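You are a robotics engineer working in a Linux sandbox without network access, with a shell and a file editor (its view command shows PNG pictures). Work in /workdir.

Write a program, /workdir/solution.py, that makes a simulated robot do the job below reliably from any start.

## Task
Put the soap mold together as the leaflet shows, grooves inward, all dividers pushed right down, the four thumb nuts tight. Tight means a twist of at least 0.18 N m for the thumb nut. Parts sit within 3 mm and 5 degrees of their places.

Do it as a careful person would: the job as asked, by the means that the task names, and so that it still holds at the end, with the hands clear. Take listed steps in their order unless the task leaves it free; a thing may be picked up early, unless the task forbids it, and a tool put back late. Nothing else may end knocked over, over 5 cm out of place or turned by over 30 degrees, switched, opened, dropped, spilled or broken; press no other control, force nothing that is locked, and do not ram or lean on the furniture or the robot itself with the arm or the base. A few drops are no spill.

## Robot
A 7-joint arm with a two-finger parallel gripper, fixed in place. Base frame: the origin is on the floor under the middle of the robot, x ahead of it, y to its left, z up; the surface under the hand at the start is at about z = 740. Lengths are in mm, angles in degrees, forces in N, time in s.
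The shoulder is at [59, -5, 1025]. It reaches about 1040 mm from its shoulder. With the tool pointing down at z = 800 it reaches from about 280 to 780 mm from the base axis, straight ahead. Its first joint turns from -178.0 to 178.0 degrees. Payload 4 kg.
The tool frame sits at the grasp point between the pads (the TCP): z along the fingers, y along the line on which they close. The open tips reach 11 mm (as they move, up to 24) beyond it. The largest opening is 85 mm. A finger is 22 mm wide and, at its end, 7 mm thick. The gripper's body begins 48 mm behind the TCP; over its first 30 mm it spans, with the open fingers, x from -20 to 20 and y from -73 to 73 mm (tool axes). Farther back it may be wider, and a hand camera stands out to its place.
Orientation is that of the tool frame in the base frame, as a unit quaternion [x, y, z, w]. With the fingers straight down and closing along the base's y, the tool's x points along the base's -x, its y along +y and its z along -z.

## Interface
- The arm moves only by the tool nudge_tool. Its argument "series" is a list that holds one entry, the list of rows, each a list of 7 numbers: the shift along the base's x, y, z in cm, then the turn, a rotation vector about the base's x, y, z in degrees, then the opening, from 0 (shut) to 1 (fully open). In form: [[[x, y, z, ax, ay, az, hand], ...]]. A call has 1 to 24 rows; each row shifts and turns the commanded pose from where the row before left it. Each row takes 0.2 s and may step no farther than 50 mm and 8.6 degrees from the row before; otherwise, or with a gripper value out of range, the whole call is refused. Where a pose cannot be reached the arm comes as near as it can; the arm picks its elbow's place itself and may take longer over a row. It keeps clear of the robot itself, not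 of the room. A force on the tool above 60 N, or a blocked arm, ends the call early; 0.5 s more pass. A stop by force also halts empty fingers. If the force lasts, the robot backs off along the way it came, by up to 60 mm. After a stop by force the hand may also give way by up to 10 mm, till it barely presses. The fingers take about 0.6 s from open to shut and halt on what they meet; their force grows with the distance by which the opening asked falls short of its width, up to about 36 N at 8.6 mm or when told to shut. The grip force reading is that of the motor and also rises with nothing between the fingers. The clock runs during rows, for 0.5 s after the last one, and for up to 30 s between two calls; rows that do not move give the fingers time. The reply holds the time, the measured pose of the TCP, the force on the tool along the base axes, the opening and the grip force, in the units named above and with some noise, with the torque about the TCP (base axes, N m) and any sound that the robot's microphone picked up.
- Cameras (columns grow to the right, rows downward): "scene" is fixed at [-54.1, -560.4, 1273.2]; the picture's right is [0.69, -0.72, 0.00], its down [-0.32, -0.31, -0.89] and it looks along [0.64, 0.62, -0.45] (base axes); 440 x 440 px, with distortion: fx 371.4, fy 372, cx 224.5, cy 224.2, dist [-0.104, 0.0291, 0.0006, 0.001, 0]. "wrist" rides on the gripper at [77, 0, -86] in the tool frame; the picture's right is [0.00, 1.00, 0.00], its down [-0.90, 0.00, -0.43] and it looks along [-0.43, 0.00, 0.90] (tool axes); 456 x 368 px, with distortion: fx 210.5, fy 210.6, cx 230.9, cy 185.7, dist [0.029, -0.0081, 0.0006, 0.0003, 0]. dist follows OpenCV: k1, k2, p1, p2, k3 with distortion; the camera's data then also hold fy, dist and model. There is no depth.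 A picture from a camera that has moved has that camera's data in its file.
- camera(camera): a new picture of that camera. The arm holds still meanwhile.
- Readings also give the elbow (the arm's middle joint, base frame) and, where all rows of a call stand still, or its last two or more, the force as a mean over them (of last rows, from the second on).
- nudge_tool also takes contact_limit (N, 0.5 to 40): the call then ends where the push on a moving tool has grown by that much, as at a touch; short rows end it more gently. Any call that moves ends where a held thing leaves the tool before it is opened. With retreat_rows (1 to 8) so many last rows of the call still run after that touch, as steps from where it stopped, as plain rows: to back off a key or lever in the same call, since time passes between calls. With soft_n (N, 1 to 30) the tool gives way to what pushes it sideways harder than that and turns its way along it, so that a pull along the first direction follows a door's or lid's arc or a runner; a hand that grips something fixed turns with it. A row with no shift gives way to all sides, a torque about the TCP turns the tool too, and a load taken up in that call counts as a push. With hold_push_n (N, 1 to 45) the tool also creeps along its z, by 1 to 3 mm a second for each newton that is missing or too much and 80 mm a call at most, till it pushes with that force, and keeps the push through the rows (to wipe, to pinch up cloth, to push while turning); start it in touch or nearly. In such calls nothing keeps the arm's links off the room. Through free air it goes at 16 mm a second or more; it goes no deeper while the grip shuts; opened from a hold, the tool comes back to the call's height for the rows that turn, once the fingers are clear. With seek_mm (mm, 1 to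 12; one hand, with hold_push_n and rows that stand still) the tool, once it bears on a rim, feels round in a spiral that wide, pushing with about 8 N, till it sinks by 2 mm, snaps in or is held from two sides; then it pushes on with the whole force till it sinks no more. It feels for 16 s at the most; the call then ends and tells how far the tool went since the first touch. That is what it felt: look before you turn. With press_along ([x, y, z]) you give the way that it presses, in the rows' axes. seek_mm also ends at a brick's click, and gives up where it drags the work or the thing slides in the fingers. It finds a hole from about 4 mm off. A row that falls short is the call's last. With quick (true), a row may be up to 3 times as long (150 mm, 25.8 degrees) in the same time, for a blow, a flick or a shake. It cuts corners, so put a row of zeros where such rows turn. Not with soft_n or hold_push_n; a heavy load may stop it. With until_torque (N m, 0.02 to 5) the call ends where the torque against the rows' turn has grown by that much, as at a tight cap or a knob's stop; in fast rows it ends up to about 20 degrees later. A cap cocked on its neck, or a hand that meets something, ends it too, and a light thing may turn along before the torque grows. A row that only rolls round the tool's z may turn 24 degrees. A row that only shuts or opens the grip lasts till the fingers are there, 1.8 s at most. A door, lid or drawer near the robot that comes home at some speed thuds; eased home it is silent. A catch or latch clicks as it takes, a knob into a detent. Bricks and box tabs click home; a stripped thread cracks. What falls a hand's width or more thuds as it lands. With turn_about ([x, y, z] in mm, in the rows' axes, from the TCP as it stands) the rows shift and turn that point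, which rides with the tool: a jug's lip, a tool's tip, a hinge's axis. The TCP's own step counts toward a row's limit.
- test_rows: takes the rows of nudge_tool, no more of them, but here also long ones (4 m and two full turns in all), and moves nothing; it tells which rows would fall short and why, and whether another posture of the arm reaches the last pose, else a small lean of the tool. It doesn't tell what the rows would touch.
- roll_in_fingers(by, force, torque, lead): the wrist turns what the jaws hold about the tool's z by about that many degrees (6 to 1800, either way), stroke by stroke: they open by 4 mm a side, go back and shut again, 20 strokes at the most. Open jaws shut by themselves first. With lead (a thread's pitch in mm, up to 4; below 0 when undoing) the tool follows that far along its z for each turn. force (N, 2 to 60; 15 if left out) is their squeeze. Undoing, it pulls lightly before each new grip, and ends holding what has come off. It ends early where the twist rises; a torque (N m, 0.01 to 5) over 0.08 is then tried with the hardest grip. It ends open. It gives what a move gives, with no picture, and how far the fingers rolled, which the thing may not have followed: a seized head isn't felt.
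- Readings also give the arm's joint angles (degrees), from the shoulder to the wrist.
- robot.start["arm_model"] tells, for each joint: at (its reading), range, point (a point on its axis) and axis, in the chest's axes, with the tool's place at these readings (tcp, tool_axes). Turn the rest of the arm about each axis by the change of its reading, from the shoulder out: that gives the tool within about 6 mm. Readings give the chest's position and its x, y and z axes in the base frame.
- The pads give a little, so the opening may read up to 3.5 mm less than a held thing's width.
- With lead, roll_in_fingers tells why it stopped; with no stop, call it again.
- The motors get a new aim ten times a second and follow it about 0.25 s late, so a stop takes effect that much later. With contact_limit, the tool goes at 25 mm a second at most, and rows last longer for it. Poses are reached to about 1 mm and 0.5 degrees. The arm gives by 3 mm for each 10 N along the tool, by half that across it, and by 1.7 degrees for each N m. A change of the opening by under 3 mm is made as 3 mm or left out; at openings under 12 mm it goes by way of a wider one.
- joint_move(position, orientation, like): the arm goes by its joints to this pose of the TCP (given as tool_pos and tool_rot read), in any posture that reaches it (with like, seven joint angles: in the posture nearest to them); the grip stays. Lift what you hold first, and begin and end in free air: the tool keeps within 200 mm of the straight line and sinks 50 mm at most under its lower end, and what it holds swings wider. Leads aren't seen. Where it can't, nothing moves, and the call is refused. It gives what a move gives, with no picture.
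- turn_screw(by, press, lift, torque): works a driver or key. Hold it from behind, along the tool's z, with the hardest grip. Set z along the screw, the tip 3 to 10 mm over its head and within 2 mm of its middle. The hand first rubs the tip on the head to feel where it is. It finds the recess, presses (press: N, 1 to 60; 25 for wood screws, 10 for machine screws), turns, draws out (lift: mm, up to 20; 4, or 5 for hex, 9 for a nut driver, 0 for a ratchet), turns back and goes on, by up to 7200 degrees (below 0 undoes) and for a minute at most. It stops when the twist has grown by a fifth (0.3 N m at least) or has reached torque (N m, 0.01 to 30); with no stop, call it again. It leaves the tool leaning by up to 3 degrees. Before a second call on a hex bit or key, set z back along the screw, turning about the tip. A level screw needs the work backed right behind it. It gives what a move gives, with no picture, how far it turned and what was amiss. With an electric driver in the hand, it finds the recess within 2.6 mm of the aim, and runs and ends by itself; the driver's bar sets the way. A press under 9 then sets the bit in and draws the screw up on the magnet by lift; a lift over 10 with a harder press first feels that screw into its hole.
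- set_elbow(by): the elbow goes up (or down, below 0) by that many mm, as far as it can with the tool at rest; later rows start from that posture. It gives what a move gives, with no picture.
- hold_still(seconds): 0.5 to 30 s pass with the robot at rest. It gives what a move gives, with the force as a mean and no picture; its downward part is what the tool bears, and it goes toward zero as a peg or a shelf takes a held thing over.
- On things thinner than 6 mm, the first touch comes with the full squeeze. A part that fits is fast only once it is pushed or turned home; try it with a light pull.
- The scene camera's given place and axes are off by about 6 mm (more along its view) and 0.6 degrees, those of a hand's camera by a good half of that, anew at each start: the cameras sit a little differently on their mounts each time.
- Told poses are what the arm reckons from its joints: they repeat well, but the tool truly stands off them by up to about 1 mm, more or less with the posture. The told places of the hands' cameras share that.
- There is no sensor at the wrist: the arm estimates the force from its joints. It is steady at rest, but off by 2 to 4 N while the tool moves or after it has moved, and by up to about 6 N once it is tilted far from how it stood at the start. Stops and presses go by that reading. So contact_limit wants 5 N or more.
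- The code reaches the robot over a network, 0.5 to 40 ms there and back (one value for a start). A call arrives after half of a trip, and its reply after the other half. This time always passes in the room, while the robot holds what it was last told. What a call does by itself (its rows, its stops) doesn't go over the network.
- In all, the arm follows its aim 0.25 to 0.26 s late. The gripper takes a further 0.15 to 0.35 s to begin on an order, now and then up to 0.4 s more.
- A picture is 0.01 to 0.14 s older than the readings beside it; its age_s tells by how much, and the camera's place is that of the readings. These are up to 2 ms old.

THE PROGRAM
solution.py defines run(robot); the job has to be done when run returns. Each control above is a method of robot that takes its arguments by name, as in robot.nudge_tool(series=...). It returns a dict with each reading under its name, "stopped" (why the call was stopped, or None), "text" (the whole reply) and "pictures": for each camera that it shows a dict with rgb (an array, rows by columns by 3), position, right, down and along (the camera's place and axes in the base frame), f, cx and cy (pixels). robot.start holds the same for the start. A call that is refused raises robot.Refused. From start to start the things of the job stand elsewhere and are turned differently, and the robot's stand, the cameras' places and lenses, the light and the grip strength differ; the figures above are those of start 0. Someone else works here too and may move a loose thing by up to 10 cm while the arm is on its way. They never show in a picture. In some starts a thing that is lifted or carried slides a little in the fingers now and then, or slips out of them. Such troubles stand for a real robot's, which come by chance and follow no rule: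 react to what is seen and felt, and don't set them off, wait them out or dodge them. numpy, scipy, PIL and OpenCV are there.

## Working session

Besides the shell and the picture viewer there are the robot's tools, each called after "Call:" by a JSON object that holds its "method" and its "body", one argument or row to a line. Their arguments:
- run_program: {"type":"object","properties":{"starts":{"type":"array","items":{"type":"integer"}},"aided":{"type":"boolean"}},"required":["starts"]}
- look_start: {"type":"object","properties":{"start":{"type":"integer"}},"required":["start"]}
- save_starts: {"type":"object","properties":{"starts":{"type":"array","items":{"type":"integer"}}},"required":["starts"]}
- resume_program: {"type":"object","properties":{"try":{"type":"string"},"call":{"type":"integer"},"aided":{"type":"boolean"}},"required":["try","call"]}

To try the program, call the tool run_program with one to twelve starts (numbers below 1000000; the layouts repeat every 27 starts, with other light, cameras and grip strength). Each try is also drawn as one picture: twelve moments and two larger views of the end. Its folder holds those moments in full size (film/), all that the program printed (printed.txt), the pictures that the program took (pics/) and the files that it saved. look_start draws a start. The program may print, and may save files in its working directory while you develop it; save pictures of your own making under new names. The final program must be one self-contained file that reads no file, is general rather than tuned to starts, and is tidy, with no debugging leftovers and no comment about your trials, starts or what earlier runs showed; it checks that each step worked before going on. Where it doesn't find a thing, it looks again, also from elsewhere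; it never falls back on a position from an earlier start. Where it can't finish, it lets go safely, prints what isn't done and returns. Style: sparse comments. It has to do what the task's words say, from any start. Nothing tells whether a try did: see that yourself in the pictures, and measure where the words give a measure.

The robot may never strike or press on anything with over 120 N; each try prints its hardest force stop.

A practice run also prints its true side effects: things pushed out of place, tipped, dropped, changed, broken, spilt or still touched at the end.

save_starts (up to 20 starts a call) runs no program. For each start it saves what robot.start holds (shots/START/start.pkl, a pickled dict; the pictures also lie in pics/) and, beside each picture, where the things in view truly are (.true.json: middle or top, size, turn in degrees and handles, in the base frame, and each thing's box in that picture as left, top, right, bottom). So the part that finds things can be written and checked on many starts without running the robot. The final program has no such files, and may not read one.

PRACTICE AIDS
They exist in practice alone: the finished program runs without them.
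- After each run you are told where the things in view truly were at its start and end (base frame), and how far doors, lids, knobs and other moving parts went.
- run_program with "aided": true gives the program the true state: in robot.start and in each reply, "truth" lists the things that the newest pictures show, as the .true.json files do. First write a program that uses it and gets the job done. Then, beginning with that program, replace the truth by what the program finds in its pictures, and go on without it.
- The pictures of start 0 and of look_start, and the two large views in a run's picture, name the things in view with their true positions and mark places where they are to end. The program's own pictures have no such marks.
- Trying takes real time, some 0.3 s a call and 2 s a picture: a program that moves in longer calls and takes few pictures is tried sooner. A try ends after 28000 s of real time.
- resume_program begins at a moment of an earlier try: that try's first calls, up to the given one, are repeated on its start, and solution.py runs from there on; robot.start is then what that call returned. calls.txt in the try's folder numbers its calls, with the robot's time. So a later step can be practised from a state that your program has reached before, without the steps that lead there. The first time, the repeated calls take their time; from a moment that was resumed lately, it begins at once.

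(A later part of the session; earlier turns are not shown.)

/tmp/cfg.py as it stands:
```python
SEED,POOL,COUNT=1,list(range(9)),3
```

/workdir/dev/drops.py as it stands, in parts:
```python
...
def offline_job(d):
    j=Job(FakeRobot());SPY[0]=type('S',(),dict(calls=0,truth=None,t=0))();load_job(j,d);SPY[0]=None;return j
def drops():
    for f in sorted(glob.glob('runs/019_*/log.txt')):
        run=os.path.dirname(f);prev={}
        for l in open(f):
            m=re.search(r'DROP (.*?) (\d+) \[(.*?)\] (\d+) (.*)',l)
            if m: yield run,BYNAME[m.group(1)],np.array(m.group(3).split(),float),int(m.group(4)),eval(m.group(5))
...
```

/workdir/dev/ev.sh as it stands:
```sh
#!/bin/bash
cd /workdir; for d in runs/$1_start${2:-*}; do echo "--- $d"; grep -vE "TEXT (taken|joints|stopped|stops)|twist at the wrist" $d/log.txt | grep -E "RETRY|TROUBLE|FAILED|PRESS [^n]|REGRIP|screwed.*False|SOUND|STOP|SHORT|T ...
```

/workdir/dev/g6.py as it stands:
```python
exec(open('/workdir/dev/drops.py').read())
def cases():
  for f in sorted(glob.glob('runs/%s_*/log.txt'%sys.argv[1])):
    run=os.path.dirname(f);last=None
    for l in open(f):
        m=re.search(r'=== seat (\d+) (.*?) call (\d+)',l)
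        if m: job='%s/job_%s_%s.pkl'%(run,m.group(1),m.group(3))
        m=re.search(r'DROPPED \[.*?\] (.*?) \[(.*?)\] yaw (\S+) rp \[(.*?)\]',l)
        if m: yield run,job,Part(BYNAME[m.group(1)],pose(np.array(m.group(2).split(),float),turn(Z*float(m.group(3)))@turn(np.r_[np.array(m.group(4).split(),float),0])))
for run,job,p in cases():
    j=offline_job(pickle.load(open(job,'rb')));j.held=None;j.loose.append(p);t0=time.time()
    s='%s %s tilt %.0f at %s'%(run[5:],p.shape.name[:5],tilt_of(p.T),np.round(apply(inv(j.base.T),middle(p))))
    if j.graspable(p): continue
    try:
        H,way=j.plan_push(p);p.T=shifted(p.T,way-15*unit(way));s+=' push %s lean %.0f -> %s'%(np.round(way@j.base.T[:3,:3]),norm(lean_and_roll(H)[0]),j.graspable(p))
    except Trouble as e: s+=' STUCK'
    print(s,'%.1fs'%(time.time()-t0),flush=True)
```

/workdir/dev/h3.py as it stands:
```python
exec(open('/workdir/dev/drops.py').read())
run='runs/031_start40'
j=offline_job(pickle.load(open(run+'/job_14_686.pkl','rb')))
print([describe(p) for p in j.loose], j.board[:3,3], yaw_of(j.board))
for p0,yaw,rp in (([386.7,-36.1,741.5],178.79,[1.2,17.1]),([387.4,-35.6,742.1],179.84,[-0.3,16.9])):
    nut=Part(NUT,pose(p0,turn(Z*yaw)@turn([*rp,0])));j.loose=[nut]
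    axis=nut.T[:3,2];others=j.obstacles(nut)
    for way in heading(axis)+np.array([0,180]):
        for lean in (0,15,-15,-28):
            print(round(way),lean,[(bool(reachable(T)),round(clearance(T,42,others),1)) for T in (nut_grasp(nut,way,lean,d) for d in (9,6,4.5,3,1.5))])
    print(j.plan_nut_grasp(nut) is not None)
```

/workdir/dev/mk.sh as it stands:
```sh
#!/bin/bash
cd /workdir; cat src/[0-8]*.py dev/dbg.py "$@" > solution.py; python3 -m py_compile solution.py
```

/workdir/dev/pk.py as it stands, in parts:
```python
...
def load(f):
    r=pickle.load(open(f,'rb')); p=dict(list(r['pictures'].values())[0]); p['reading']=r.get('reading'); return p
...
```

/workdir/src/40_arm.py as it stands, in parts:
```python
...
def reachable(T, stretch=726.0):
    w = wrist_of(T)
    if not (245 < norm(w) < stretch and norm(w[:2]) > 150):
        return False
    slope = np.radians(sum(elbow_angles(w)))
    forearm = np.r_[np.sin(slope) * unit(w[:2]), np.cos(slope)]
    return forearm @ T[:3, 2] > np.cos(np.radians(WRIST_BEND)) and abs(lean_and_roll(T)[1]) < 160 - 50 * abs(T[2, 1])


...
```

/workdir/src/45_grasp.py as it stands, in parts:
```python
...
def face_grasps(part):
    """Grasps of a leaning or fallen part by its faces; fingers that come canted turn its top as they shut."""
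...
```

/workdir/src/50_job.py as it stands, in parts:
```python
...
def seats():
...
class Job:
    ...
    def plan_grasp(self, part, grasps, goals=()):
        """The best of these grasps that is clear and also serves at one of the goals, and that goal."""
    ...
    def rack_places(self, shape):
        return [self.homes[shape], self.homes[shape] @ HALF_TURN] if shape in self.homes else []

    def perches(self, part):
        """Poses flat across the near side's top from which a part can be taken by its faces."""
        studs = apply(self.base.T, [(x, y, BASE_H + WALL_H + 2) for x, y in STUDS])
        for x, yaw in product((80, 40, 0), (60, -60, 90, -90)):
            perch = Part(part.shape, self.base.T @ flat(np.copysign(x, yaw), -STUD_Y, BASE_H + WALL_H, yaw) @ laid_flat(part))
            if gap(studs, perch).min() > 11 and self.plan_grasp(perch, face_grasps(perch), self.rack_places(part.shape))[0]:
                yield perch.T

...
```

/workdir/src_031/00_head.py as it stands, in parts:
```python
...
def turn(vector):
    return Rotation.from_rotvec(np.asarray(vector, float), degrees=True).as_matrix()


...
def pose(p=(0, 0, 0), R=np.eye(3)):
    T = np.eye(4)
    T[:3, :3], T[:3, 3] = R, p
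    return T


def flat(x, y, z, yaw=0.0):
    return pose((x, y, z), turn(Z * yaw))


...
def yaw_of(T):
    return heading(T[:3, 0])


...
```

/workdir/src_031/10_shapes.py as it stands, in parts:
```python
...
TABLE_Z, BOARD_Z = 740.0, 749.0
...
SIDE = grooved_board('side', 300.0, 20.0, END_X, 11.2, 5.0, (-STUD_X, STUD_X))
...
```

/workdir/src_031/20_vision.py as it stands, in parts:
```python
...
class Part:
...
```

```bash
cd /workdir; sed -i 's/245 < norm(w) < stretch/248 < norm(w) < stretch/' src/40_arm.py; python3 dev/h3.py | grep -E "^(True|False)"; SRC=src_031 python3 dev/g6.py '02[0-4]'; cat > dev/h4.py <<'E'
exec(open('/workdir/dev/drops.py').read())
# is there a perch, and with which cant, at each stage of each layout?
for run in sorted(glob.glob('runs/031_start*')):
    out=[]
    for i in (1,2,3,4,5,6,8):
        f=sorted(glob.glob('%s/job_%d_*.pkl'%(run,i+(i==1))))[0]
        j=offline_job(pickle.load(open(f,'rb')));j.held=None;shape=SIDE if i==1 else j.seats[i].shape
        ps=[p for p in j.loose if p.shape is shape]
        if ps:
            j.loose.remove(ps[0]); j.homes[shape]=flat(*ps[0].T[:2,3],BOARD_Z,yaw_of(ps[0].T))
        r=''
        for roll in (90,-90):
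            part=Part(shape,pose((500,0,760),turn(X*roll)))
            T=list(islice(j.perches(part),3))
            if T:
                G=j.plan_grasp(Part(shape,T[0]),face_grasps(Part(shape,T[0])),j.rack_places(shape))[0]
                r+='%d:%.0f '%(len(T),np.degrees(np.arcsin(-(T[0]@G.hand)[2,2])))
            else: r+='NONE '
        out.append(shape.name[0]+' '+r)
    print(run[5:],'|'.join(out),flush=True)
E
(python3 dev/h4.py > /tmp/a.txt &  SRC=src_031 python3 dev/h4.py > /tmp/b.txt; wait); cat /tmp/a.txt; echo; cat /tmp/b.txt
```

```text
True
True
021_start1 cross tilt 0 at [-9.  3. 22.] STUCK 1.4s
021_start12 long  tilt 90 at [   9. -142.    2.] push [-90.  -9.   0.] lean 0 -> True 3.3s
021_start3 end tilt 87 at [-176.   -6.    4.] push [  1. 115.   0.] lean 0 -> False 1.4s
021_start4 cross tilt 92 at [179. -37.  16.] push [ 2. 30.  0.] lean 0 -> True 2.3s
031_start35 s 3:12 3:12 |e 3:12 3:12 |e 3:12 3:12 |l 3:12 3:12 |l 3:12 3:12 |c 3:12 3:12 |c 3:12 3:12 
031_start36 s 3:12 3:12 |e 3:12 3:12 |e 3:12 3:12 |l 3:12 3:12 |l 3:12 3:12 |c 3:12 3:12 |c 3:12 3:12 
031_start37 s 3:12 3:12 |e 3:11 3:11 |e 3:11 3:11 |l 3:12 3:12 |l 3:12 3:12 |c 3:12 3:12 |c 3:12 3:12 
031_start38 s 3:12 3:12 |e 3:11 3:11 |e 3:11 3:11 |l 3:12 3:12 |l 3:12 3:12 |c 3:12 3:12 |c 3:12 3:12 
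031_start39 s 3:12 3:12 |e 3:12 3:12 |e 3:12 3:12 |l 3:12 3:12 |l 3:12 3:12 |c 3:12 3:12 |c 3:12 3:12 
031_start40 s 3:12 3:12 |e 3:12 3:12 |e 3:12 3:12 |l 3:12 3:12 |l 3:12 3:12 |c 3:12 3:12 |c 3:12 3:12 
031_start41 s 3:12 3:12 |e 3:12 3:12 |e 3:12 3:12 |l 3:12 3:12 |l 3:12 3:12 |c 3:12 3:12 |c 3:12 3:12 
031_start42 s 3:12 3:12 |e 3:12 3:12 |e 3:12 3:12 |l 3:12 3:12 |l 3:12 3:12 |c 3:12 3:12 |c 3:12 3:12 
031_start43 s 3:12 3:12 |e 3:11 3:11 |e 3:11 3:11 |l 3:12 3:12 |l 3:12 3:12 |c 3:12 3:12 |c 3:12 3:12 
031_start44 s 3:12 3:12 |e 3:12 3:12 |e 3:12 3:12 |l 3:12 3:12 |l 3:12 3:12 |c 3:12 3:12 |c 3:12 3:12 
031_start45 s 3:12 3:12 |e 3:12 3:12 |e 3:12 3:12 |l 3:12 3:12 |l 3:12 3:12 |c 3:12 3:12 |c 3:12 3:12 
031_start46 s 3:12 3:12 |e 3:12 3:12 |e 3:12 3:12 |l 3:12 3:12 |l 3:12 3:12 |c 3:12 3:12 |c 3:12 3:12 

031_start35 s 3:12 3:12 |e 3:12 3:12 |e 3:12 3:12 |l 3:-0 3:-0 |l 3:0 3:0 |c 3:0 3:0 |c 3:0 3:0 
031_start36 s 3:12 3:12 |e 3:12 3:12 |e 3:12 3:12 |l 3:12 3:12 |l 3:0 3:0 |c 3:0 3:0 |c 3:0 3:0 
031_start37 s 3:-0 3:-0 |e 3:-0 3:-0 |e 3:-0 3:-0 |l 3:0 3:0 |l 3:0 3:0 |c 3:-0 3:-0 |c 3:0 3:0 
031_start38 s 3:0 3:0 |e 3:0 3:0 |e 3:0 3:0 |l 3:0 3:0 |l 3:0 3:0 |c 3:-0 3:-0 |c 3:0 3:0 
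031_start39 s 3:12 3:12 |e 3:12 3:12 |e 3:12 3:12 |l 3:12 3:12 |l 3:0 3:0 |c 3:-0 3:-0 |c 3:-0 3:-0 
031_start40 s 3:12 3:12 |e 3:12 3:12 |e 3:12 3:12 |l 3:12 3:12 |l 3:0 3:0 |c 3:0 3:0 |c 3:0 3:0 
031_start41 s 3:12 3:12 |e 3:12 3:12 |e 3:12 3:12 |l 3:12 3:12 |l 3:0 3:0 |c 3:0 3:0 |c 3:0 3:0 
031_start42 s 3:12 3:12 |e 3:12 3:12 |e 3:12 3:12 |l 3:12 3:12 |l 3:0 3:0 |c 3:0 3:0 |c 3:0 3:0 
031_start43 s 3:0 3:0 |e 3:0 3:0 |e 3:-0 3:-0 |l 3:-0 3:-0 |l 3:-0 3:-0 |c 3:0 3:0 |c 3:-0 3:-0 
031_start44 s 3:12 3:12 |e 3:12 3:12 |e 3:12 3:12 |l 3:12 3:12 |l 3:-0 3:-0 |c 3:-0 3:-0 |c 3:-0 3:-0 
031_start45 s 3:12 3:12 |e 3:12 3:12 |e 3:12 3:12 |l 3:12 3:12 |l 3:0 3:0 |c 3:-0 3:-0 |c 3:12 3:12 
031_start46 s 3:12 3:12 |e 3:12 3:12 |e 3:12 3:12 |l 3:12 3:12 |l 3:12 3:12 |c 3:12 3:12 |c 3:12 3:12 
```

```bash
cd /workdir; cat dev/e12.py; grep -h "DROPPED" runs/024_*/log.txt runs/031_*/log.txt runs/017_*/log.txt| cut -c1-150
```

```text
import random
def inject(job,rng,which):
    hover=job.hover
    def dropping(seat,like):
        i=job.seats.index(seat);arm=job.arm
        if i not in which: return hover(seat,like)
        which.remove(i)
        goal=job.aim_of(seat,like)
        T=shifted(job.rest_of(seat,goal),Z*headroom(seat.shape))@inv(job.grip)
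        path=[arm.aimed]
        for g in (raised(arm.aimed,TRAVEL_Z),raised(T,TRAVEL_Z)): path+=between(path[-1],g,45)
        n0=len(between(path[0],raised(arm.aimed,TRAVEL_Z),45));path=path[1:]
        k=rng.randint(min(n0,len(path)-2),max(len(path)-2,n0))
        arm.follow(path[:max(0,k-18)]);rows=[]
        for j,T in list(enumerate(path))[max(0,k-18):k+4]:
            row=np.round(difference(arm.aimed,T)/ROW_UNITS,2)
            arm.aimed=pose(arm.aimed[:3,3]+10*row[:3],turn(row[3:])@arm.aimed[:3,:3])
            rows.append([float(v) for v in (*row,(seat.shape.width+9)/85 if j>=k else 0)])
        arm.reading=arm.robot.nudge_tool(series=[rows]);arm.asked=seat.shape.width+9
        if arm.reading['stopped']: arm.aimed=arm.T
        log('INJECT',seat.shape.name,k,len(path))
        raise Dropped('injected')
    job.hover=dropping

class Enough(Exception): pass
def run(robot):
    robot=Spy(robot); job=Job(robot)
    rng=random.Random(int(sum(robot.start['tool_pos'])*10)+SEED)
    which=rng.sample(POOL,COUNT);inject(job,rng,which);last=max(which)
    fill=job.fill
    def stop(seat):
        if job.seats.index(seat)>last: raise Enough()
        fill(seat)
    job.fill=stop
    try: job.find_base();job.survey();job.assemble()
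    except Enough: print('ok')
    except Trouble as e: log('TROUBLE',e);print('trouble',e)
 211   DROPPED [566.7 423.6 914.3] end [569.6 428.1 748.3] yaw -179.92 rp [ 0.2 -0.2] sup 0.69/565
 265   DROPPED [580.1 366.6 915.9] end [570.9 428.3 749.5] yaw -179.95 rp [-0.6 -0.2] sup 0.90/608
 293   DROPPED [589.8 304.4 914.7] end [579.8 377.6 749.5] yaw -179.94 rp [-0.7 -0.6] sup 0.77/669
 530   DROPPED [ 569.3 -156.7  829.9] cross divider [ 568.2 -156.6  751.1] yaw -0.03 rp [0.1 0.2] sup 0.77/406
  84   DROPPED [649.2 342.8 829.6] side [616.2 342.4 749.8] yaw -179.26 rp [ 0.2 -0.2] sup 0.92/770
1065   DROPPED [475.3  89.4 820.8] nut [476.5  89.6 749.2] yaw -0.00 rp [-0.  0.] sup 0.97/174
 306   DROPPED [516.5  -5.2 829.8] long divider [515.8  -4.1 750.5] yaw 0.06 rp [-0.3 -0.1] sup 0.88/760
 435   DROPPED [515.4 -79.9 830. ] cross divider [514.3 -83.6 750.4] yaw 0.15 rp [-1.6 -0. ] sup 0.74/533
 576   DROPPED [ 515.8 -156.5  830.1] cross divider [ 516.3 -156.3  750.3] yaw 0.01 rp [-0.8  0. ] sup 0.86/490
 334   DROPPED [619.4 502.9 833.5] end [628.9 503.5 749. ] yaw -179.98 rp [-0.2 -0.3] sup 0.87/480
 561   DROPPED [614.  -43.  829.7] long divider [612.9 -42.9 749.2] yaw -0.19 rp [-3.2  0.2] sup 0.82/581
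 637   DROPPED [598.3 133.4 915. ]
 421   DROPPED [554.9 128.8 914.3] cross divider [539.4  24.9 765.2] yaw 174.48 rp [-89.3  -0.1] sup 0.83/427
 611   DROPPED [ 665.3 -255.4  830. ] cross divider [ 665.9 -256.1  750.6] yaw -0.44 rp [-0.1  0. ] sup 0.71/394
 701   DROPPED [667.8 513.8 822.5] batten [699.3 527.9 748.7] yaw 23.23 rp [-0.5 -0.6] sup 0.84/567
 473   DROPPED [ 563.3 -218.2  829.5] cross divider [ 566.6 -218.3  750.6] yaw 0.06 rp [-0.3 -0.2] sup 0.82/399
```

```bash
cd /workdir; echo "SEED,POOL,COUNT=7,list(range(11)),3" > /tmp/cfg.py; dev/mk.sh /tmp/cfg.py dev/e12.py; cp -r src src_033
```

```text
(no output)
```

Call:
{"method": "run_program", "body": {
  "starts": [500,501,502,503,504,505,506,507,508,509],
  "aided": true
}}

```text
start 500: the program ran to its end; ended at 1148 s after 700 calls; force stops 0; side effects: none; picture: runs/033_start500/film.png
truly, at the start (base frame, mm): mold base middle [600.0, 46.0, 793.0], turned -90.0 degrees; grooved side middle [537.0, 512.0, 762.0], turned 3.0 degrees; mold end middle [565.0, 356.0, 771.0], turned 180.0 degrees; long divider middle [565.0, -154.0, 771.0], turned 0.0 degrees; clamp batten middle [565.0, 458.0, 754.0], turned -90.0 degrees; grooved side middle [565.0, 301.0, 771.0], turned 0.0 degrees; mold end middle [565.0, 401.0, 771.0], turned 0.0 degrees; long divider middle [565.0, -192.0, 771.0], turned 0.0 degrees; clamp batten middle [628.0, -446.0, 745.0], turned -101.0 degrees; cross divider middle [565.0, -230.0, 771.0], turned 0.0 degrees; cross divider middle [565.0, -268.0, 771.0], turned 0.0 degrees; cross divider middle [565.0, -306.0, 771.0], turned 0.0 degrees; thumb nut middle [462.0, 248.0, 756.0], turned -157.0 degrees; thumb nut middle [380.0, 116.0, 753.0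], turned -80.0 degrees; thumb nut middle [412.0, 35.0, 756.0], turned -82.0 degrees; thumb nut middle [421.0, -49.0, 756.0], turned -160.0 degrees
truly, at the end (base frame, mm): mold base middle [602.0, 47.0, 793.0], turned -90.0 degrees; grooved side middle [695.0, 48.0, 789.0], turned 90.0 degrees; mold end middle [601.0, 163.0, 789.0], turned 180.0 degrees; long divider middle [628.0, 48.0, 789.0], turned 90.0 degrees; clamp batten middle [601.0, 175.0, 817.0], turned -90.0 degrees; grooved side middle [509.0, 48.0, 789.0], turned -90.0 degrees; mold end middle [600.0, -68.0, 789.0], turned 0.0 degrees; long divider middle [572.0, 48.0, 789.0], turned 90.0 degrees; clamp batten middle [628.0, -446.0, 745.0], turned -101.0 degrees; cross divider middle [600.0, 48.0, 789.0], turned 0.0 degrees; cross divider middle [601.0, 104.0, 789.0], turned 0.0 degrees; cross divider middle [600.0, -8.0, 789.0], turned 0.0 degrees; thumb nut middle [463.0, 248.0, 756.0], turned -157.0 degrees; thumb nut middle [380.0, 116.0, 753.0], turned -80.0 degrees; thumb nut middle [412.0, 35.0, 756.0], turned -82.0 degrees; thumb nut middle [421.0, -49.0, 756.0], turned -160.0 degrees
ok

start 501: the program ran to its end; ended at 839 s after 350 calls; force stops 0; side effects: none; picture: runs/033_start501/film.png
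truly, at the start (base frame, mm): mold base middle [658.0, 50.0, 793.0], turned -90.0 degrees; grooved side middle [590.0, 252.0, 771.0], turned 7.0 degrees; mold end middle [625.0, 360.0, 771.0], turned 180.0 degrees; long divider middle [621.0, -150.0, 771.0], turned 0.0 degrees; clamp batten middle [592.0, 523.0, 750.0], turned 72.0 degrees; grooved side middle [624.0, 305.0, 771.0], turned 0.0 degrees; mold end middle [625.0, 405.0, 771.0], turned 0.0 degrees; long divider middle [621.0, -188.0, 771.0], turned 0.0 degrees; clamp batten middle [526.0, -358.0, 754.0], turned 99.0 degrees; cross divider middle [621.0, -226.0, 771.0], turned 0.0 degrees; cross divider middle [621.0, -264.0, 771.0], turned 0.0 degrees; cross divider middle [620.0, -302.0, 771.0], turned 0.0 degrees; thumb nut middle [431.0, 135.0, 747.0], turned 150.0 degrees; thumb nut middle [475.0, 80.0, 756.0], turned -168.0 degrees; thumb nut middle [523.0, 21.0, 756.0], turned 169.0 degrees; thumb nut middle [487.0, -41.0, 756.0], turned -31.0 degrees
truly, at the end (base frame, mm): mold base middle [645.0, 96.0, 793.0], turned -82.0 degrees; grooved side middle [554.0, 85.0, 789.0], turned -82.0 degrees; mold end middle [625.0, 360.0, 771.0], turned 180.0 degrees; long divider middle [621.0, -150.0, 771.0], turned 0.0 degrees; clamp batten middle [591.0, 523.0, 750.0], turned 72.0 degrees; grooved side middle [827.0, 126.0, 750.0], turned 88.0 degrees; mold end middle [625.0, 405.0, 771.0], turned 0.0 degrees; long divider middle [621.0, -188.0, 771.0], turned 0.0 degrees; clamp batten middle [526.0, -358.0, 754.0], turned 99.0 degrees; cross divider middle [621.0, -226.0, 771.0], turned 0.0 degrees; cross divider middle [621.0, -264.0, 771.0], turned 0.0 degrees; cross divider middle [620.0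, -302.0, 771.0], turned 0.0 degrees; thumb nut middle [431.0, 135.0, 747.0], turned 150.0 degrees; thumb nut middle [475.0, 80.0, 756.0], turned -168.0 degrees; thumb nut middle [492.0, 22.0, 756.0], turned 168.0 degrees; thumb nut middle [487.0, -41.0, 756.0], turned -31.0 degrees
trouble the side lies where the fingers cannot get at it

start 502: the program ran to its end; ended at 2755 s after 973 calls; force stops 0; side effects: none; picture: runs/033_start502/film.png
truly, at the start (base frame, mm): mold base middle [700.0, 96.0, 793.0], turned -90.0 degrees; grooved side middle [665.0, 296.0, 771.0], turned 180.0 degrees; mold end middle [665.0, 406.0, 771.0], turned 180.0 degrees; long divider middle [665.0, -104.0, 771.0], turned 0.0 degrees; clamp batten middle [703.0, 528.0, 754.0], turned 111.0 degrees; grooved side middle [665.0, 351.0, 771.0], turned 0.0 degrees; mold end middle [665.0, 451.0, 771.0], turned 0.0 degrees; long divider middle [665.0, -142.0, 771.0], turned 0.0 degrees; clamp batten middle [721.0, -381.0, 752.0], turned -14.0 degrees; cross divider middle [665.0, -180.0, 771.0], turned 0.0 degrees; cross divider middle [665.0, -218.0, 771.0], turned 0.0 degrees; cross divider middle [665.0, -256.0, 771.0], turned 0.0 degrees; thumb nut middle [570.0, 250.0, 756.0], turned -170.0 degrees; thumb nut middle [567.0, 167.0, 756.0], turned -168.0 degrees; thumb nut middle [553.0, 49.0, 756.0], turned -8.0 degrees; thumb nut middle [485.0, -24.0, 750.0], turned -123.0 degrees
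truly, at the end (base frame, mm): mold base middle [634.0, 96.0, 793.0], turned -89.0 degrees; grooved side middle [541.0, 94.0, 789.0], turned -89.0 degrees; mold end middle [631.0, 211.0, 789.0], turned -179.0 degrees; long divider middle [665.0, -104.0, 771.0], turned 0.0 degrees; clamp batten middle [703.0, 528.0, 754.0], turned 111.0 degrees; grooved side middle [727.0, 97.0, 789.0], turned 91.0 degrees; mold end middle [640.0, 156.0, 813.0], turned 0.0 degrees; long divider middle [665.0, -142.0, 771.0], turned 0.0 degrees; clamp batten middle [721.0, -382.0, 752.0], turned -14.0 degrees; cross divider middle [665.0, -180.0, 771.0], turned 0.0 degrees; cross divider middle [665.0, -218.0, 771.0], turned 0.0 degrees; cross divider middle [665.0, -256.0, 771.0], turned 0.0 degrees; thumb nut middle [524.0, 416.0, 756.0], turned -171.0 degrees; thumb nut middle [533.0, 486.0, 756.0], turned -168.0 degrees; thumb nut middle [536.0, -195.0, 756.0], turned -8.0 degrees; thumb nut middle [485.0, -24.0, 750.0], turned -123.0 degrees
trouble the end cannot be taken

start 503: the program ran to its end; ended at 613 s after 307 calls; force stops 0; side effects: none; picture: runs/033_start503/film.png
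truly, at the start (base frame, mm): mold base middle [600.0, 146.0, 793.0], turned -90.0 degrees; grooved side middle [565.0, 346.0, 771.0], turned 180.0 degrees; mold end middle [565.0, 456.0, 771.0], turned 180.0 degrees; long divider middle [565.0, -54.0, 771.0], turned 0.0 degrees; clamp batten middle [498.0, 622.0, 745.0], turned -98.0 degrees; grooved side middle [565.0, 401.0, 771.0], turned 0.0 degrees; mold end middle [565.0, 501.0, 771.0], turned 0.0 degrees; long divider middle [565.0, -92.0, 771.0], turned 0.0 degrees; clamp batten middle [593.0, -329.0, 752.0], turned 147.0 degrees; cross divider middle [565.0, -130.0, 771.0], turned 0.0 degrees; cross divider middle [565.0, -168.0, 771.0], turned 0.0 degrees; cross divider middle [565.0, -206.0, 771.0], turned 0.0 degrees; thumb nut middle [418.0, 290.0, 756.0], turned -133.0 degrees; thumb nut middle [385.0, 184.0, 750.0], turned -116.0 degrees; thumb nut middle [414.0, 117.0, 756.0], turned -159.0 degrees; thumb nut middle [458.0, 47.0, 756.0], turned 35.0 degrees
truly, at the end (base frame, mm): mold base middle [600.0, 146.0, 793.0], turned -90.0 degrees; grooved side middle [509.0, 147.0, 789.0], turned -90.0 degrees; mold end middle [600.0, 262.0, 789.0], turned 180.0 degrees; long divider middle [565.0, -54.0, 771.0], turned 0.0 degrees; clamp batten middle [498.0, 622.0, 745.0], turned -98.0 degrees; grooved side middle [693.0, 147.0, 789.0], turned 90.0 degrees; mold end middle [594.0, 123.0, 813.0], turned 2.0 degrees; long divider middle [565.0, -92.0, 771.0], turned 0.0 degrees; clamp batten middle [593.0, -329.0, 752.0], turned 147.0 degrees; cross divider middle [565.0, -130.0, 771.0], turned 0.0 degrees; cross divider middle [565.0, -168.0, 771.0], turned 0.0 degrees; cross divider middle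 [565.0, -206.0, 771.0], turned 0.0 degrees; thumb nut middle [418.0, 290.0, 756.0], turned -133.0 degrees; thumb nut middle [385.0, 184.0, 749.0], turned -116.0 degrees; thumb nut middle [414.0, 117.0, 756.0], turned -159.0 degrees; thumb nut middle [458.0, 47.0, 756.0], turned 35.0 degrees
trouble the fingers did not get hold of the end

start 504: the program ran to its end; ended at 892 s after 582 calls; force stops 0; side effects: none; picture: runs/033_start504/film.png
truly, at the start (base frame, mm): mold base middle [618.0, 122.0, 793.0], turned 89.0 degrees; grooved side middle [565.0, 346.0, 771.0], turned 180.0 degrees; mold end middle [565.0, 456.0, 771.0], turned 180.0 degrees; long divider middle [565.0, -54.0, 771.0], turned 0.0 degrees; clamp batten middle [642.0, 613.0, 751.0], turned 118.0 degrees; grooved side middle [565.0, 401.0, 771.0], turned 0.0 degrees; mold end middle [565.0, 501.0, 771.0], turned 0.0 degrees; long divider middle [565.0, -92.0, 771.0], turned 0.0 degrees; clamp batten middle [568.0, -327.0, 751.0], turned -53.0 degrees; cross divider middle [565.0, -130.0, 771.0], turned 0.0 degrees; cross divider middle [565.0, -168.0, 771.0], turned 0.0 degrees; cross divider middle [565.0, -206.0, 771.0], turned 0.0 degrees; thumb nut middle [385.0, 203.0, 750.0], turned -152.0 degrees; thumb nut middle [409.0, 154.0, 756.0], turned -177.0 degrees; thumb nut middle [424.0, 87.0, 756.0], turned -143.0 degrees; thumb nut middle [432.0, 30.0, 756.0], turned 110.0 degrees
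truly, at the end (base frame, mm): mold base middle [601.0, 122.0, 793.0], turned 89.0 degrees; grooved side middle [508.0, 123.0, 789.0], turned -91.0 degrees; mold end middle [601.0, 236.0, 789.0], turned 179.0 degrees; long divider middle [627.0, 121.0, 789.0], turned -91.0 degrees; clamp batten middle [602.0, 252.0, 817.0], turned 89.0 degrees; grooved side middle [693.0, 120.0, 789.0], turned 89.0 degrees; mold end middle [598.0, 6.0, 789.0], turned -1.0 degrees; long divider middle [571.0, 122.0, 789.0], turned 89.0 degrees; clamp batten middle [598.0, -8.0, 817.0], turned 89.0 degrees; cross divider middle [599.0, 121.0, 789.0], turned -1.0 degrees; cross divider middle [600.0, 177.0, 789.0], turned -1.0 degrees; cross divider middle [598.0, 65.0, 789.0], turned -1.0 degrees; thumb nut middle [385.0, 203.0, 749.0], turned -153.0 degrees; thumb nut middle [409.0, 154.0, 756.0], turned -177.0 degrees; thumb nut middle [424.0, 87.0, 756.0], turned -143.0 degrees; thumb nut middle [432.0, 30.0, 756.0], turned 110.0 degrees
ok

start 505: the program ran to its end; ended at 924 s after 567 calls; force stops 0; side effects: none; picture: runs/033_start505/film.png
truly, at the start (base frame, mm): mold base middle [600.0, 96.0, 793.0], turned -90.0 degrees; grooved side middle [565.0, 296.0, 771.0], turned 180.0 degrees; mold end middle [565.0, 406.0, 771.0], turned 180.0 degrees; long divider middle [565.0, -104.0, 771.0], turned 0.0 degrees; clamp batten middle [592.0, 530.0, 754.0], turned -87.0 degrees; grooved side middle [565.0, 351.0, 771.0], turned 0.0 degrees; mold end middle [565.0, 451.0, 771.0], turned 0.0 degrees; long divider middle [565.0, -142.0, 771.0], turned 0.0 degrees; clamp batten middle [555.0, -402.0, 750.0], turned 131.0 degrees; cross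 divider middle [565.0, -180.0, 771.0], turned 0.0 degrees; cross divider middle [565.0, -218.0, 771.0], turned 0.0 degrees; cross divider middle [565.0, -256.0, 771.0], turned 0.0 degrees; thumb nut middle [385.0, 277.0, 749.0], turned -158.0 degrees; thumb nut middle [386.0, 126.0, 752.0], turned -42.0 degrees; thumb nut middle [466.0, 109.0, 756.0], turned 165.0 degrees; thumb nut middle [419.0, -18.0, 756.0], turned 81.0 degrees
truly, at the end (base frame, mm): mold base middle [600.0, 96.0, 793.0], turned -90.0 degrees; grooved side middle [507.0, 95.0, 789.0], turned -90.0 degrees; mold end middle [599.0, 210.0, 789.0], turned -180.0 degrees; long divider middle [626.0, 95.0, 789.0], turned 90.0 degrees; clamp batten middle [599.0, 226.0, 817.0], turned -90.0 degrees; grooved side middle [693.0, 95.0, 789.0], turned 90.0 degrees; mold end middle [598.0, -20.0, 789.0], turned 0.0 degrees; long divider middle [570.0, 95.0, 789.0], turned 90.0 degrees; clamp batten middle [599.0, -32.0, 817.0], turned -90.0 degrees; cross divider middle [598.0, 95.0, 789.0], turned 0.0 degrees; cross divider middle [598.0, 151.0, 789.0], turned -1.0 degrees; cross divider middle [598.0, 39.0, 789.0], turned 0.0 degrees; thumb nut middle [384.0, 277.0, 749.0], turned -157.0 degrees; thumb nut middle [385.0, 128.0, 751.0], turned -37.0 degrees; thumb nut middle [464.0, 106.0, 756.0], turned 153.0 degrees; thumb nut middle [419.0, -18.0, 756.0], turned 81.0 degrees
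ok

start 506: the program ran to its end; ended at 1618 s after 889 calls; force stops 0; side effects: none; picture: runs/033_start506/film.png
truly, at the start (base frame, mm): mold base middle [700.0, 146.0, 793.0], turned -90.0 degrees; grooved side middle [665.0, 346.0, 771.0], turned -180.0 degrees; mold end middle [665.0, 456.0, 771.0], turned -180.0 degrees; long divider middle [665.0, -54.0, 771.0], turned 0.0 degrees; clamp batten middle [724.0, 619.0, 752.0], turned 147.0 degrees; grooved side middle [665.0, 401.0, 771.0], turned 0.0 degrees; mold end middle [665.0, 501.0, 771.0], turned 0.0 degrees; long divider middle [665.0, -92.0, 771.0], turned 0.0 degrees; clamp batten middle [608.0, -322.0, 752.0], turned 148.0 degrees; cross divider middle [665.0, -130.0, 771.0], turned 0.0 degrees; cross divider middle [665.0, -168.0, 771.0], turned 0.0 degrees; cross divider middle [665.0, -206.0, 771.0], turned 0.0 degrees; thumb nut middle [540.0, 251.0, 756.0], turned -90.0 degrees; thumb nut middle [524.0, 207.0, 756.0], turned 106.0 degrees; thumb nut middle [483.0, 152.0, 749.0], turned -12.0 degrees; thumb nut middle [498.0, 76.0, 756.0], turned -153.0 degrees
truly, at the end (base frame, mm): mold base middle [605.0, 151.0, 793.0], turned -55.0 degrees; grooved side middle [529.0, 98.0, 789.0], turned -55.0 degrees; mold end middle [539.0, 246.0, 789.0], turned -145.0 degrees; long divider middle [627.0, 167.0, 789.0], turned 125.0 degrees; clamp batten middle [531.0, 257.0, 817.0], turned 125.0 degrees; grooved side middle [681.0, 204.0, 789.0], turned 125.0 degrees; mold end middle [670.0, 56.0, 789.0], turned 35.0 degrees; long divider middle [582.0, 135.0, 789.0], turned -55.0 degrees; clamp batten middle [608.0, -323.0, 752.0], turned 148.0 degrees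; cross divider middle [605.0, 151.0, 789.0], turned 35.0 degrees; cross divider middle [573.0, 197.0, 789.0], turned -145.0 degrees; cross divider middle [636.0, 104.0, 789.0], turned 35.0 degrees; thumb nut middle [526.0, 466.0, 756.0], turned -105.0 degrees; thumb nut middle [525.0, -144.0, 756.0], turned -155.0 degrees; mold board middle [665.0, 146.0, 751.0], turned -90.0 degrees; soap mold leaflet middle [989.0, 185.0, 873.0], turned -91.0 degrees
ok

start 507: the program ran to its end; ended at 1124 s after 710 calls; force stops 0; side effects: none; picture: runs/033_start507/film.png
truly, at the start (base frame, mm): mold base middle [644.0, 93.0, 793.0], turned -90.0 degrees; grooved side middle [566.0, 299.0, 771.0], turned 6.0 degrees; mold end middle [610.0, 403.0, 771.0], turned 180.0 degrees; long divider middle [608.0, -107.0, 771.0], turned 0.0 degrees; grooved side middle [610.0, 348.0, 771.0], turned 0.0 degrees; mold end middle [610.0, 448.0, 771.0], turned 0.0 degrees; long divider middle [608.0, -145.0, 771.0], turned 0.0 degrees; clamp batten middle [524.0, -324.0, 754.0], turned -108.0 degrees; cross divider middle [608.0, -183.0, 771.0], turned 0.0 degrees; cross divider middle [608.0, -221.0, 771.0], turned 0.0 degrees; cross divider middle [607.0, -259.0, 771.0], turned 0.0 degrees; thumb nut middle [457.0, 219.0, 756.0], turned 117.0 degrees; thumb nut middle [485.0, 169.0, 756.0], turned -31.0 degrees; thumb nut middle [445.0, 81.0, 756.0], turned -79.0 degrees; thumb nut middle [504.0, 58.0, 756.0], turned 176.0 degrees; mold board middle [609.0, 93.0, 751.0], turned -90.0 degrees
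truly, at the end (base frame, mm): mold base middle [629.0, 95.0, 793.0], turned -89.0 degrees; grooved side middle [536.0, 94.0, 789.0], turned -89.0 degrees; mold end middle [625.0, 211.0, 789.0], turned 1.0 degrees; long divider middle [655.0, 97.0, 789.0], turned 91.0 degrees; clamp batten middle [625.0, 224.0, 817.0], turned -89.0 degrees; grooved side middle [721.0, 98.0, 789.0], turned 91.0 degrees; mold end middle [630.0, -20.0, 789.0], turned 1.0 degrees; long divider middle [599.0, 96.0, 789.0], turned 91.0 degrees; clamp batten middle [631.0, -33.0, 817.0], turned -89.0 degrees; cross divider middle [627.0, 96.0, 789.0], turned 1.0 degrees; cross divider middle [626.0, 152.0, 789.0], turned 1.0 degrees; cross divider middle [629.0, 40.0, 789.0], turned 2.0 degrees; thumb nut middle [457.0, 219.0, 756.0], turned 117.0 degrees; thumb nut middle [485.0, 169.0, 756.0], turned -31.0 degrees; thumb nut middle [445.0, 81.0, 756.0], turned -79.0 degrees; thumb nut middle [479.0, 24.0, 756.0], turned 175.0 degrees
truly, parts that move: stock room door turns from 0 (shut) to 100 (open) degrees: 92 at the start, 92 to 92 on the way, 92 at the end
ok

start 508: the program ran to its end; ended at 603 s after 296 calls; force stops 0; side effects: none; picture: runs/033_start508/film.png
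truly, at the start (base frame, mm): mold base middle [600.0, 96.0, 793.0], turned -90.0 degrees; grooved side middle [565.0, 296.0, 771.0], turned 180.0 degrees; mold end middle [565.0, 406.0, 771.0], turned 180.0 degrees; long divider middle [565.0, -104.0, 771.0], turned 0.0 degrees; clamp batten middle [624.0, 573.0, 750.0], turned 73.0 degrees; grooved side middle [565.0, 351.0, 771.0], turned 0.0 degrees; mold end middle [565.0, 451.0, 771.0], turned 0.0 degrees; long divider middle [565.0, -142.0, 771.0], turned 0.0 degrees; clamp batten middle [543.0, -402.0, 745.0], turned 102.0 degrees; cross divider middle [565.0, -180.0, 771.0], turned 0.0 degrees; cross divider middle [565.0, -218.0, 771.0], turned 0.0 degrees; cross divider middle [565.0, -256.0, 771.0], turned 0.0 degrees; thumb nut middle [379.0, 213.0, 753.0], turned -88.0 degrees; thumb nut middle [405.0, 107.0, 756.0], turned -30.0 degrees; thumb nut middle [462.0, 70.0, 756.0], turned 93.0 degrees; thumb nut middle [440.0, 12.0, 756.0], turned -89.0 degrees
truly, at the end (base frame, mm): mold base middle [600.0, 96.0, 793.0], turned -90.0 degrees; grooved side middle [509.0, 96.0, 789.0], turned -90.0 degrees; mold end middle [600.0, 211.0, 789.0], turned -180.0 degrees; long divider middle [565.0, -104.0, 771.0], turned 0.0 degrees; clamp batten middle [625.0, 573.0, 750.0], turned 73.0 degrees; grooved side middle [693.0, 96.0, 789.0], turned 90.0 degrees; mold end middle [600.0, 4.0, 834.0], turned -1.0 degrees; long divider middle [565.0, -142.0, 771.0], turned 0.0 degrees; clamp batten middle [543.0, -402.0, 745.0], turned 102.0 degrees; cross divider middle [565.0, -180.0, 771.0], turned 0.0 degrees; cross divider middle [565.0, -218.0, 771.0], turned 0.0 degrees; cross divider middle [565.0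, -256.0, 771.0], turned 0.0 degrees; thumb nut middle [379.0, 213.0, 753.0], turned -88.0 degrees; thumb nut middle [405.0, 107.0, 756.0], turned -30.0 degrees; thumb nut middle [462.0, 70.0, 756.0], turned 93.0 degrees; thumb nut middle [440.0, 12.0, 756.0], turned -89.0 degrees
trouble the fingers did not get hold of the end

start 509: the program ran to its end; ended at 1143 s after 708 calls; force stops 0; side effects: none; picture: runs/033_start509/film.png
truly, at the start (base frame, mm): mold base middle [600.0, 146.0, 793.0], turned -90.0 degrees; grooved side middle [565.0, 346.0, 771.0], turned -180.0 degrees; mold end middle [565.0, 456.0, 771.0], turned 180.0 degrees; long divider middle [565.0, -54.0, 771.0], turned 0.0 degrees; clamp batten middle [596.0, 554.0, 754.0], turned -93.0 degrees; grooved side middle [565.0, 401.0, 771.0], turned 0.0 degrees; mold end middle [565.0, 501.0, 771.0], turned 0.0 degrees; long divider middle [565.0, -92.0, 771.0], turned 0.0 degrees; clamp batten middle [552.0, -292.0, 754.0], turned 110.0 degrees; cross divider middle [565.0, -130.0, 771.0], turned 0.0 degrees; cross divider middle [565.0, -168.0, 771.0], turned 0.0 degrees; cross divider middle [565.0, -206.0, 771.0], turned 0.0 degrees; thumb nut middle [385.0, 183.0, 750.0], turned -104.0 degrees; thumb nut middle [463.0, 163.0, 756.0], turned 5.0 degrees; thumb nut middle [440.0, 111.0, 756.0], turned -90.0 degrees; thumb nut middle [427.0, 59.0, 756.0], turned -164.0 degrees
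truly, at the end (base frame, mm): mold base middle [600.0, 146.0, 793.0], turned -90.0 degrees; grooved side middle [507.0, 146.0, 789.0], turned -90.0 degrees; mold end middle [599.0, 261.0, 789.0], turned 0.0 degrees; long divider middle [626.0, 145.0, 789.0], turned 90.0 degrees; clamp batten middle [599.0, 276.0, 817.0], turned -90.0 degrees; grooved side middle [693.0, 145.0, 789.0], turned 90.0 degrees; mold end middle [598.0, 30.0, 789.0], turned 0.0 degrees; long divider middle [570.0, 145.0, 789.0], turned 90.0 degrees; clamp batten middle [599.0, 16.0, 817.0], turned 90.0 degrees; cross divider middle [598.0, 145.0, 789.0], turned 0.0 degrees; cross divider middle [598.0, 201.0, 789.0], turned 0.0 degrees; cross divider middle [598.0, 89.0, 789.0], turned -1.0 degrees; thumb nut middle [385.0, 183.0, 749.0], turned -104.0 degrees; thumb nut middle [463.0, 163.0, 756.0], turned 5.0 degrees; thumb nut middle [440.0, 111.0, 756.0], turned -90.0 degrees; thumb nut middle [427.0, 59.0, 756.0], turned -164.0 degrees
ok
```

```bash
cd /workdir; python3 - <<'E'
import pickle,glob
for k in (507,509):
    last={}
    for f in sorted(glob.glob('runs/033_start%d/v*.pkl'%k))[-6:]:
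        for t in pickle.load(open(f,'rb'))['truth'] or []:
            if t['name']=='mold end': last[round(t['centre'][1],-2)]=t
    print(k,list(last.values()))
E
N=30 W=175 dev/ev.sh 033 507; N=30 W=175 dev/ev.sh 033 509; grep -h "grooves" runs/033_start50[79]/log.txt
```

```text
507 [{'name': 'mold end', 'centre': [625.0, 211.0, 789.0], 'size': [173.0, 10.0, 45.0], 'yaw': 1.0, 'tilt': 180, 'foot_top_z': [767.0, 812.0]}, {'name': 'mold end', 'centre': [630.0, -20.0, 789.0], 'size': [173.0, 10.0, 45.0], 'yaw': 1.0, 'tilt': 0, 'foot_top_z': [767.0, 812.0]}]
509 [{'name': 'mold end', 'centre': [599.0, 261.0, 789.0], 'size': [173.0, 10.0, 45.0], 'yaw': 0.0, 'tilt': 180, 'foot_top_z': [767.0, 812.0]}, {'name': 'mold end', 'centre': [598.0, 30.0, 789.0], 'size': [173.0, 10.0, 45.0], 'yaw': 0.0, 'tilt': 0, 'foot_top_z': [767.0, 812.0]}]
--- runs/033_start507
 128 READY nut [503.8 58.5 749.2] yaw 0.00 rp [ 0. -0.] sup 0.99/87 | true d [-0.2 0.5 0.7] yaw 176 tilt 0 (array([ 0. , 0. , 25.53, 180. , -0. , -0. ]), 42, 0) False
 210 step 58.0 rock 3.5 lag [1.77 1.03] F [3.1 0.6 0.1]
 255 TEXT heard: thud
 255 INJECT end 4 9
 255 RETRY injected 
 267 DROPPED [626.1 218.1 914.1] end [618.3 314.6 755.6] yaw -179.60 rp [-90.1 0.1] sup 0.79/459 | true d [0.4 1.1 1.5] yaw -180 tilt 90
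 293 READY end [617.5 312.7 753.3] yaw -179.70 rp [-89.5 0.2] sup 0.93/227 | true d [-0.3 -0.8 -0.5] yaw -180 tilt 90 (array([ -22.17, -17.73, 22.66, -0. , -127.86, -126.7 ]),
 333 READY end [612.6 -6.6 798.5] yaw 1.38 rp [-89.4 13.7] sup 0.95/143 | true d [0. 0.9 0.4] yaw -179 tilt 90 (array([ -20. , -17.88, 40.15, -156. , -0. , -0. ]), np.float64(
 430 FAILED 'centre': [628.0, 196.0, 878.0], 'yaw': 0.0, 'tilt': 179, 'foot_top_z': [855.0, 901.0]} mine [628.66 196.34 878.71]
 432 HOOKED
 512 TEXT heard: thud
 512 INJECT end 6 14
 512 RETRY injected 
 523 DROPPED [618.2 149.7 915.4] end [608.8 279.5 754.9] yaw 0.22 rp [-90. -0.] sup 0.86/520 | true d [-0.3 1. 0.9] yaw 0 tilt 90
 553 READY end [608.6 278.3 753.9] yaw 0.06 rp [-90.2 -0.3] sup 0.93/227 | true d [-0.4 -0.2 -0.2] yaw 0 tilt 90 (array([-22.17, -17.86, 22.44, -89.8 , 0. , 0. ]), np.float64(
 577 READY end [546.7 155.3 817.4] yaw 31.30 rp [-89.7 0.1] sup 0.91/235 | true d [0. 0.5 0.5] yaw 31 tilt 90 (array([ -35. , -9.14, 42.99, -168. , -0. , -0. ]), np.float64(44
1034 INJECT batten 11 14
1034 RETRY injected 
1046 DROPPED [628.1 31.7 914.6] batten [611.3 -2. 813.2] yaw 6.72 rp [1.5 0.2] sup 0.85/513 | true d [ 0.3 -0.1 1.2] yaw -83 tilt 0
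--- runs/033_start509
 141 TEXT heard: thud
 141 INJECT side 11 16
 141 RETRY injected 
 155 DROPPED [688.5 202. 916.6] side [645.7 229. 767.5] yaw 62.07 rp [ 0.4 -0.1] sup 0.92/750 | true d [-0.2 -0.1 1. ] yaw 62 tilt 0
 264 TEXT heard: thud
 264 INJECT end 4 9
 264 RETRY injected 
 276 DROPPED [596.8 268.6 914.8] end [574. 350.8 754.4] yaw -0.45 rp [-89.8 0.2] sup 0.94/376 | true d [0.2 0.3 0.4] yaw 179 tilt 90
 304 READY end [573.5 350.3 754.2] yaw -0.65 rp [-89.8 -0.1] sup 0.96/227 | true d [-0.2 -0.2 0.2] yaw 179 tilt 90 (array([ 0. , -17.86, 22.56, -90.21, -0. , -0. ]), np.float6
 329 READY end [519.6 205.9 817.4] yaw 29.88 rp [-89.5 0.1] sup 0.90/230 | true d [ 0.3 -0.6 0.6] yaw -150 tilt 90 (array([ -35. , -9.14, 42.99, -168. , -0. , -0. ]), np.float
 453 STOP stopped in row 5: the held thing left the tool; the commanded pose is now the measured one
 453 RETRY a part slipped out of the fingers 
 466 DROPPED [554. 464. 915.4] end [555.6 490.4 768.5] yaw -0.68 rp [-89.1 0.2] sup 0.91/401 | true d [-0.2 -0.1 0.9] yaw -1 tilt 90
 497 READY end [555.6 490.4 768.9] yaw -0.69 rp [-90.2 0.2] sup 0.96/179 | true d [-0.1 -0.1 0.8] yaw -1 tilt 90 (array([-22.17, -17.88, 22.45, -89.85, 0. , 0. ]), np.float64(
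 522 READY end [518.1 205.9 817.3] yaw 29.43 rp [-89.3 0.1] sup 0.88/233 | true d [ 0. -0.5 0.6] yaw 29 tilt 90 (array([ -50. , -9.14, 42.99, -168. , -0. , -0. ]), np.float64(
 622 FAILED 'centre': [600.0, 43.0, 878.0], 'yaw': 1.0, 'tilt': 0, 'foot_top_z': [855.0, 900.0]} mine [600.42 42.3 878.28]
 664 FAILED 'centre': [600.0, 44.0, 873.0], 'yaw': 0.0, 'tilt': 1, 'foot_top_z': [849.0, 897.0]} mine [600.69 43.26 878.03]
1042 INJECT batten 4 14
1042 RETRY injected 
1059 DROPPED [ 568.5 -147.2 915. ] batten [ 558.2 -257.7 756.5] yaw 17.00 rp [11.6 -3.2] sup 0.95/675 | true d [ 0.3 -0.7 0.4] yaw 108 tilt 12
 123    grooves 0.95 0.83
 237    grooves 0.93 0.83
 495    grooves 0.64 0.59
 670    grooves 0.92 0.63
 121    grooves 0.98 0.83
 245    grooves 0.92 0.84
 435    grooves 0.86 0.68
 706    grooves 0.92 0.66
```

```bash
cd /workdir; for k in 503 508; do N=16 W=190 dev/ev.sh 033 $k; grep "gripped" runs/033_start$k/log.txt | tail -3 | cut -c1-250; done
```

```text
--- runs/033_start503
 213 REGRIP 10.1
 264 INJECT end 11 15
 264 RETRY injected 
 276 DROPPED [598.8 45.2 914.9] end [ 736.4 -149.6 747.6] yaw -89.57 rp [-56.3 0.5] sup 0.62/320 | true d [ 161.2 -272.6 -52.9] yaw 2 tilt 17
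 320 READY end [ 718.8 -116.1 800.3] yaw -94.31 rp [-71.4 -11.8] sup 0.68/318 | true d [ 146.3 -239.1 -5.9] yaw 2 tilt 17 (array([ 22.17, -10.44, 25.95, -0. , -145.89, -105.43]), np.float64(
 350 RETRY the fingers did not get hold of the end 
 363 READY end [ 719.7 -116.2 798.4] yaw -93.86 rp [-71.7 -10.6] sup 0.65/316 | true d [ 147.1 -239.1 -7.8] yaw 2 tilt 17 (array([ -66.5 , -10.53, 25.93, -108.04, -0. , -0. ]), np.float64(61
 393 RETRY the fingers did not get hold of the end 
 407 READY end [ 719.6 -115.3 797.2] yaw -93.78 rp [-71.6 -10.4] sup 0.68/316 | true d [ 147.1 -238.3 -9. ] yaw 2 tilt 17 (array([ -44.33, -10.51, 25.94, -108.11, -0. , -0. ]), np.float64(61
 436 RETRY the fingers did not get hold of the end 
 450 READY end [ 719.6 -114.5 797.9] yaw -94.03 rp [-71.4 -11.1] sup 0.67/313 | true d [ 147. -237.4 -8.3] yaw 2 tilt 17 (array([ 66.5 , -10.46, 25.95, -0. , -145.84, -105.5 ]), np.float64(6
 480 RETRY the fingers did not get hold of the end 
 493 READY end [ 719.7 -115. 797.5] yaw -93.86 rp [-71.8 -10.5] sup 0.66/316 | true d [ 147.2 -237.9 -8.7] yaw 2 tilt 17 (array([ 66.5 , -10.58, 25.92, -107.9 , -0. , -0. ]), np.float64(61.8
 524 RETRY the fingers did not get hold of the end 
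 538 READY end [ 720. -115.2 797.5] yaw -93.82 rp [-71.8 -10.5] sup 0.67/314 | true d [ 147.5 -238.2 -8.7] yaw 2 tilt 17 (array([ -22.17, -10.58, 25.92, -107.92, -0. , -0. ]), np.float64(61.
 568 RETRY the fingers did not get hold of the end 
 521   gripped [ 737.4 -179.2  822.9] err [ 0.33 -1.48 -5.99] [0.08 0.18 0.18] F [0.5, -0.7, 0.2] [0.01, -0.04, 0.23] w 0.0 33.9 
 566   gripped [743.  -93.2 804.4] err [-0.07 -1.71 -6.3 ] [0.09 0.09 0.04] F [0.5, -0.2, 2.4] [0.33, 0.03, 0.18] w 0.0 32.4 
 610   gripped [742.5 -93.5 804.5] err [-0.12 -1.88 -6.21] [-0.01  0.23  0.05] F [1.0, 0.0, 2.6] [0.0, 0.13, 0.13] w 0.0 31.8 
--- runs/033_start508
 251 INJECT end 13 15
 251 RETRY injected 
 263 DROPPED [601.2 -7.4 914.7] end [ 735.7 -200.3 746.6] yaw 89.81 rp [50.5 0.2] sup 0.65/342 | true d [ 153.1 -204.3 -73.1] yaw -1 tilt 0
 306 READY end [ 720.4 -208.3 792.1] yaw -90.76 rp [-72.7 -2.1] sup 0.69/314 | true d [ 141.9 -212.3 -35.2] yaw -1 tilt 0 (array([ -44.33, -10.8 , 25.87, -0. , -145. , -106.66]), np.float64(
 337 RETRY the fingers did not get hold of the end 
 352 READY end [ 719.2 -205.6 794.6] yaw -91.98 rp [-72.3 -5.2] sup 0.66/314 | true d [ 140.7 -209.7 -32.6] yaw -1 tilt 0 (array([ -66.5 , -10.67, 25.9 , -0. , -145.32, -106.22]), np.float64
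 382 RETRY the fingers did not get hold of the end 
 396 READY end [ 719.3 -205.4 795.4] yaw -92.70 rp [-72.4 -7.5] sup 0.68/314 | true d [ 140.8 -209.4 -31.9] yaw -1 tilt 0 (array([ -22.17, -10.76, 25.88, -107.44, -0. , -0. ]), np.float64(61
 426 RETRY the fingers did not get hold of the end 
 441 READY end [ 719.4 -204.7 794.7] yaw -93.11 rp [-72.1 -8.3] sup 0.70/316 | true d [ 140.9 -208.7 -32.6] yaw -1 tilt 0 (array([ -22.17, -10.67, 25.9 , -107.67, -0. , -0. ]), np.float64(61
 471 RETRY the fingers did not get hold of the end 
 485 READY end [ 719.4 -204.5 794.9] yaw -93.07 rp [-72.1 -8.4] sup 0.67/316 | true d [ 140.8 -208.5 -32.4] yaw -1 tilt 0 (array([ -44.33, -10.67, 25.9 , -0. , -145.33, -106.21]), np.float64
 515 RETRY the fingers did not get hold of the end 
 530 READY end [ 720.1 -204.6 793. ] yaw -93.43 rp [-72.1 -9.3] sup 0.67/318 | true d [ 141.5 -208.7 -34.3] yaw -1 tilt 0 (array([ 22.17, -10.68, 25.9 , -0. , -145.29, -106.25]), np.float64(
 559 RETRY the fingers did not get hold of the end 
 573 READY end [ 719.4 -203.5 794.8] yaw -93.25 rp [-72.1 -8.8] sup 0.67/318 | true d [ 140.9 -207.5 -32.4] yaw -1 tilt 0 (array([ -66.5 , -10.68, 25.9 , -107.65, -0. , -0. ]), np.float64(61
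 512   gripped [ 743.9 -160.1  799.4] err [ 0.38 -1.37 -5.1 ] [ 0.32 -0.23  0.36] F [0.8, -0.8, -0.3] [-0.02, 0.24, 0.0] w 0.0 26.6 
 556   gripped [ 740.6 -225.8  808.9] err [ 0.2  -1.42 -5.78] [ 0.01 -0.17  0.11] F [-0.2, -1.4, 0.2] [0.2, -0.05, -0.08] w 0.0 27.8 
 600   gripped [ 744.5 -138.   796. ] err [ 0.05 -1.93 -5.57] [-0.29  0.2  -0.1 ] F [0.8, -1.3, -0.8] [0.2, 0.16, 0.16] w 0.0 26.1 
```

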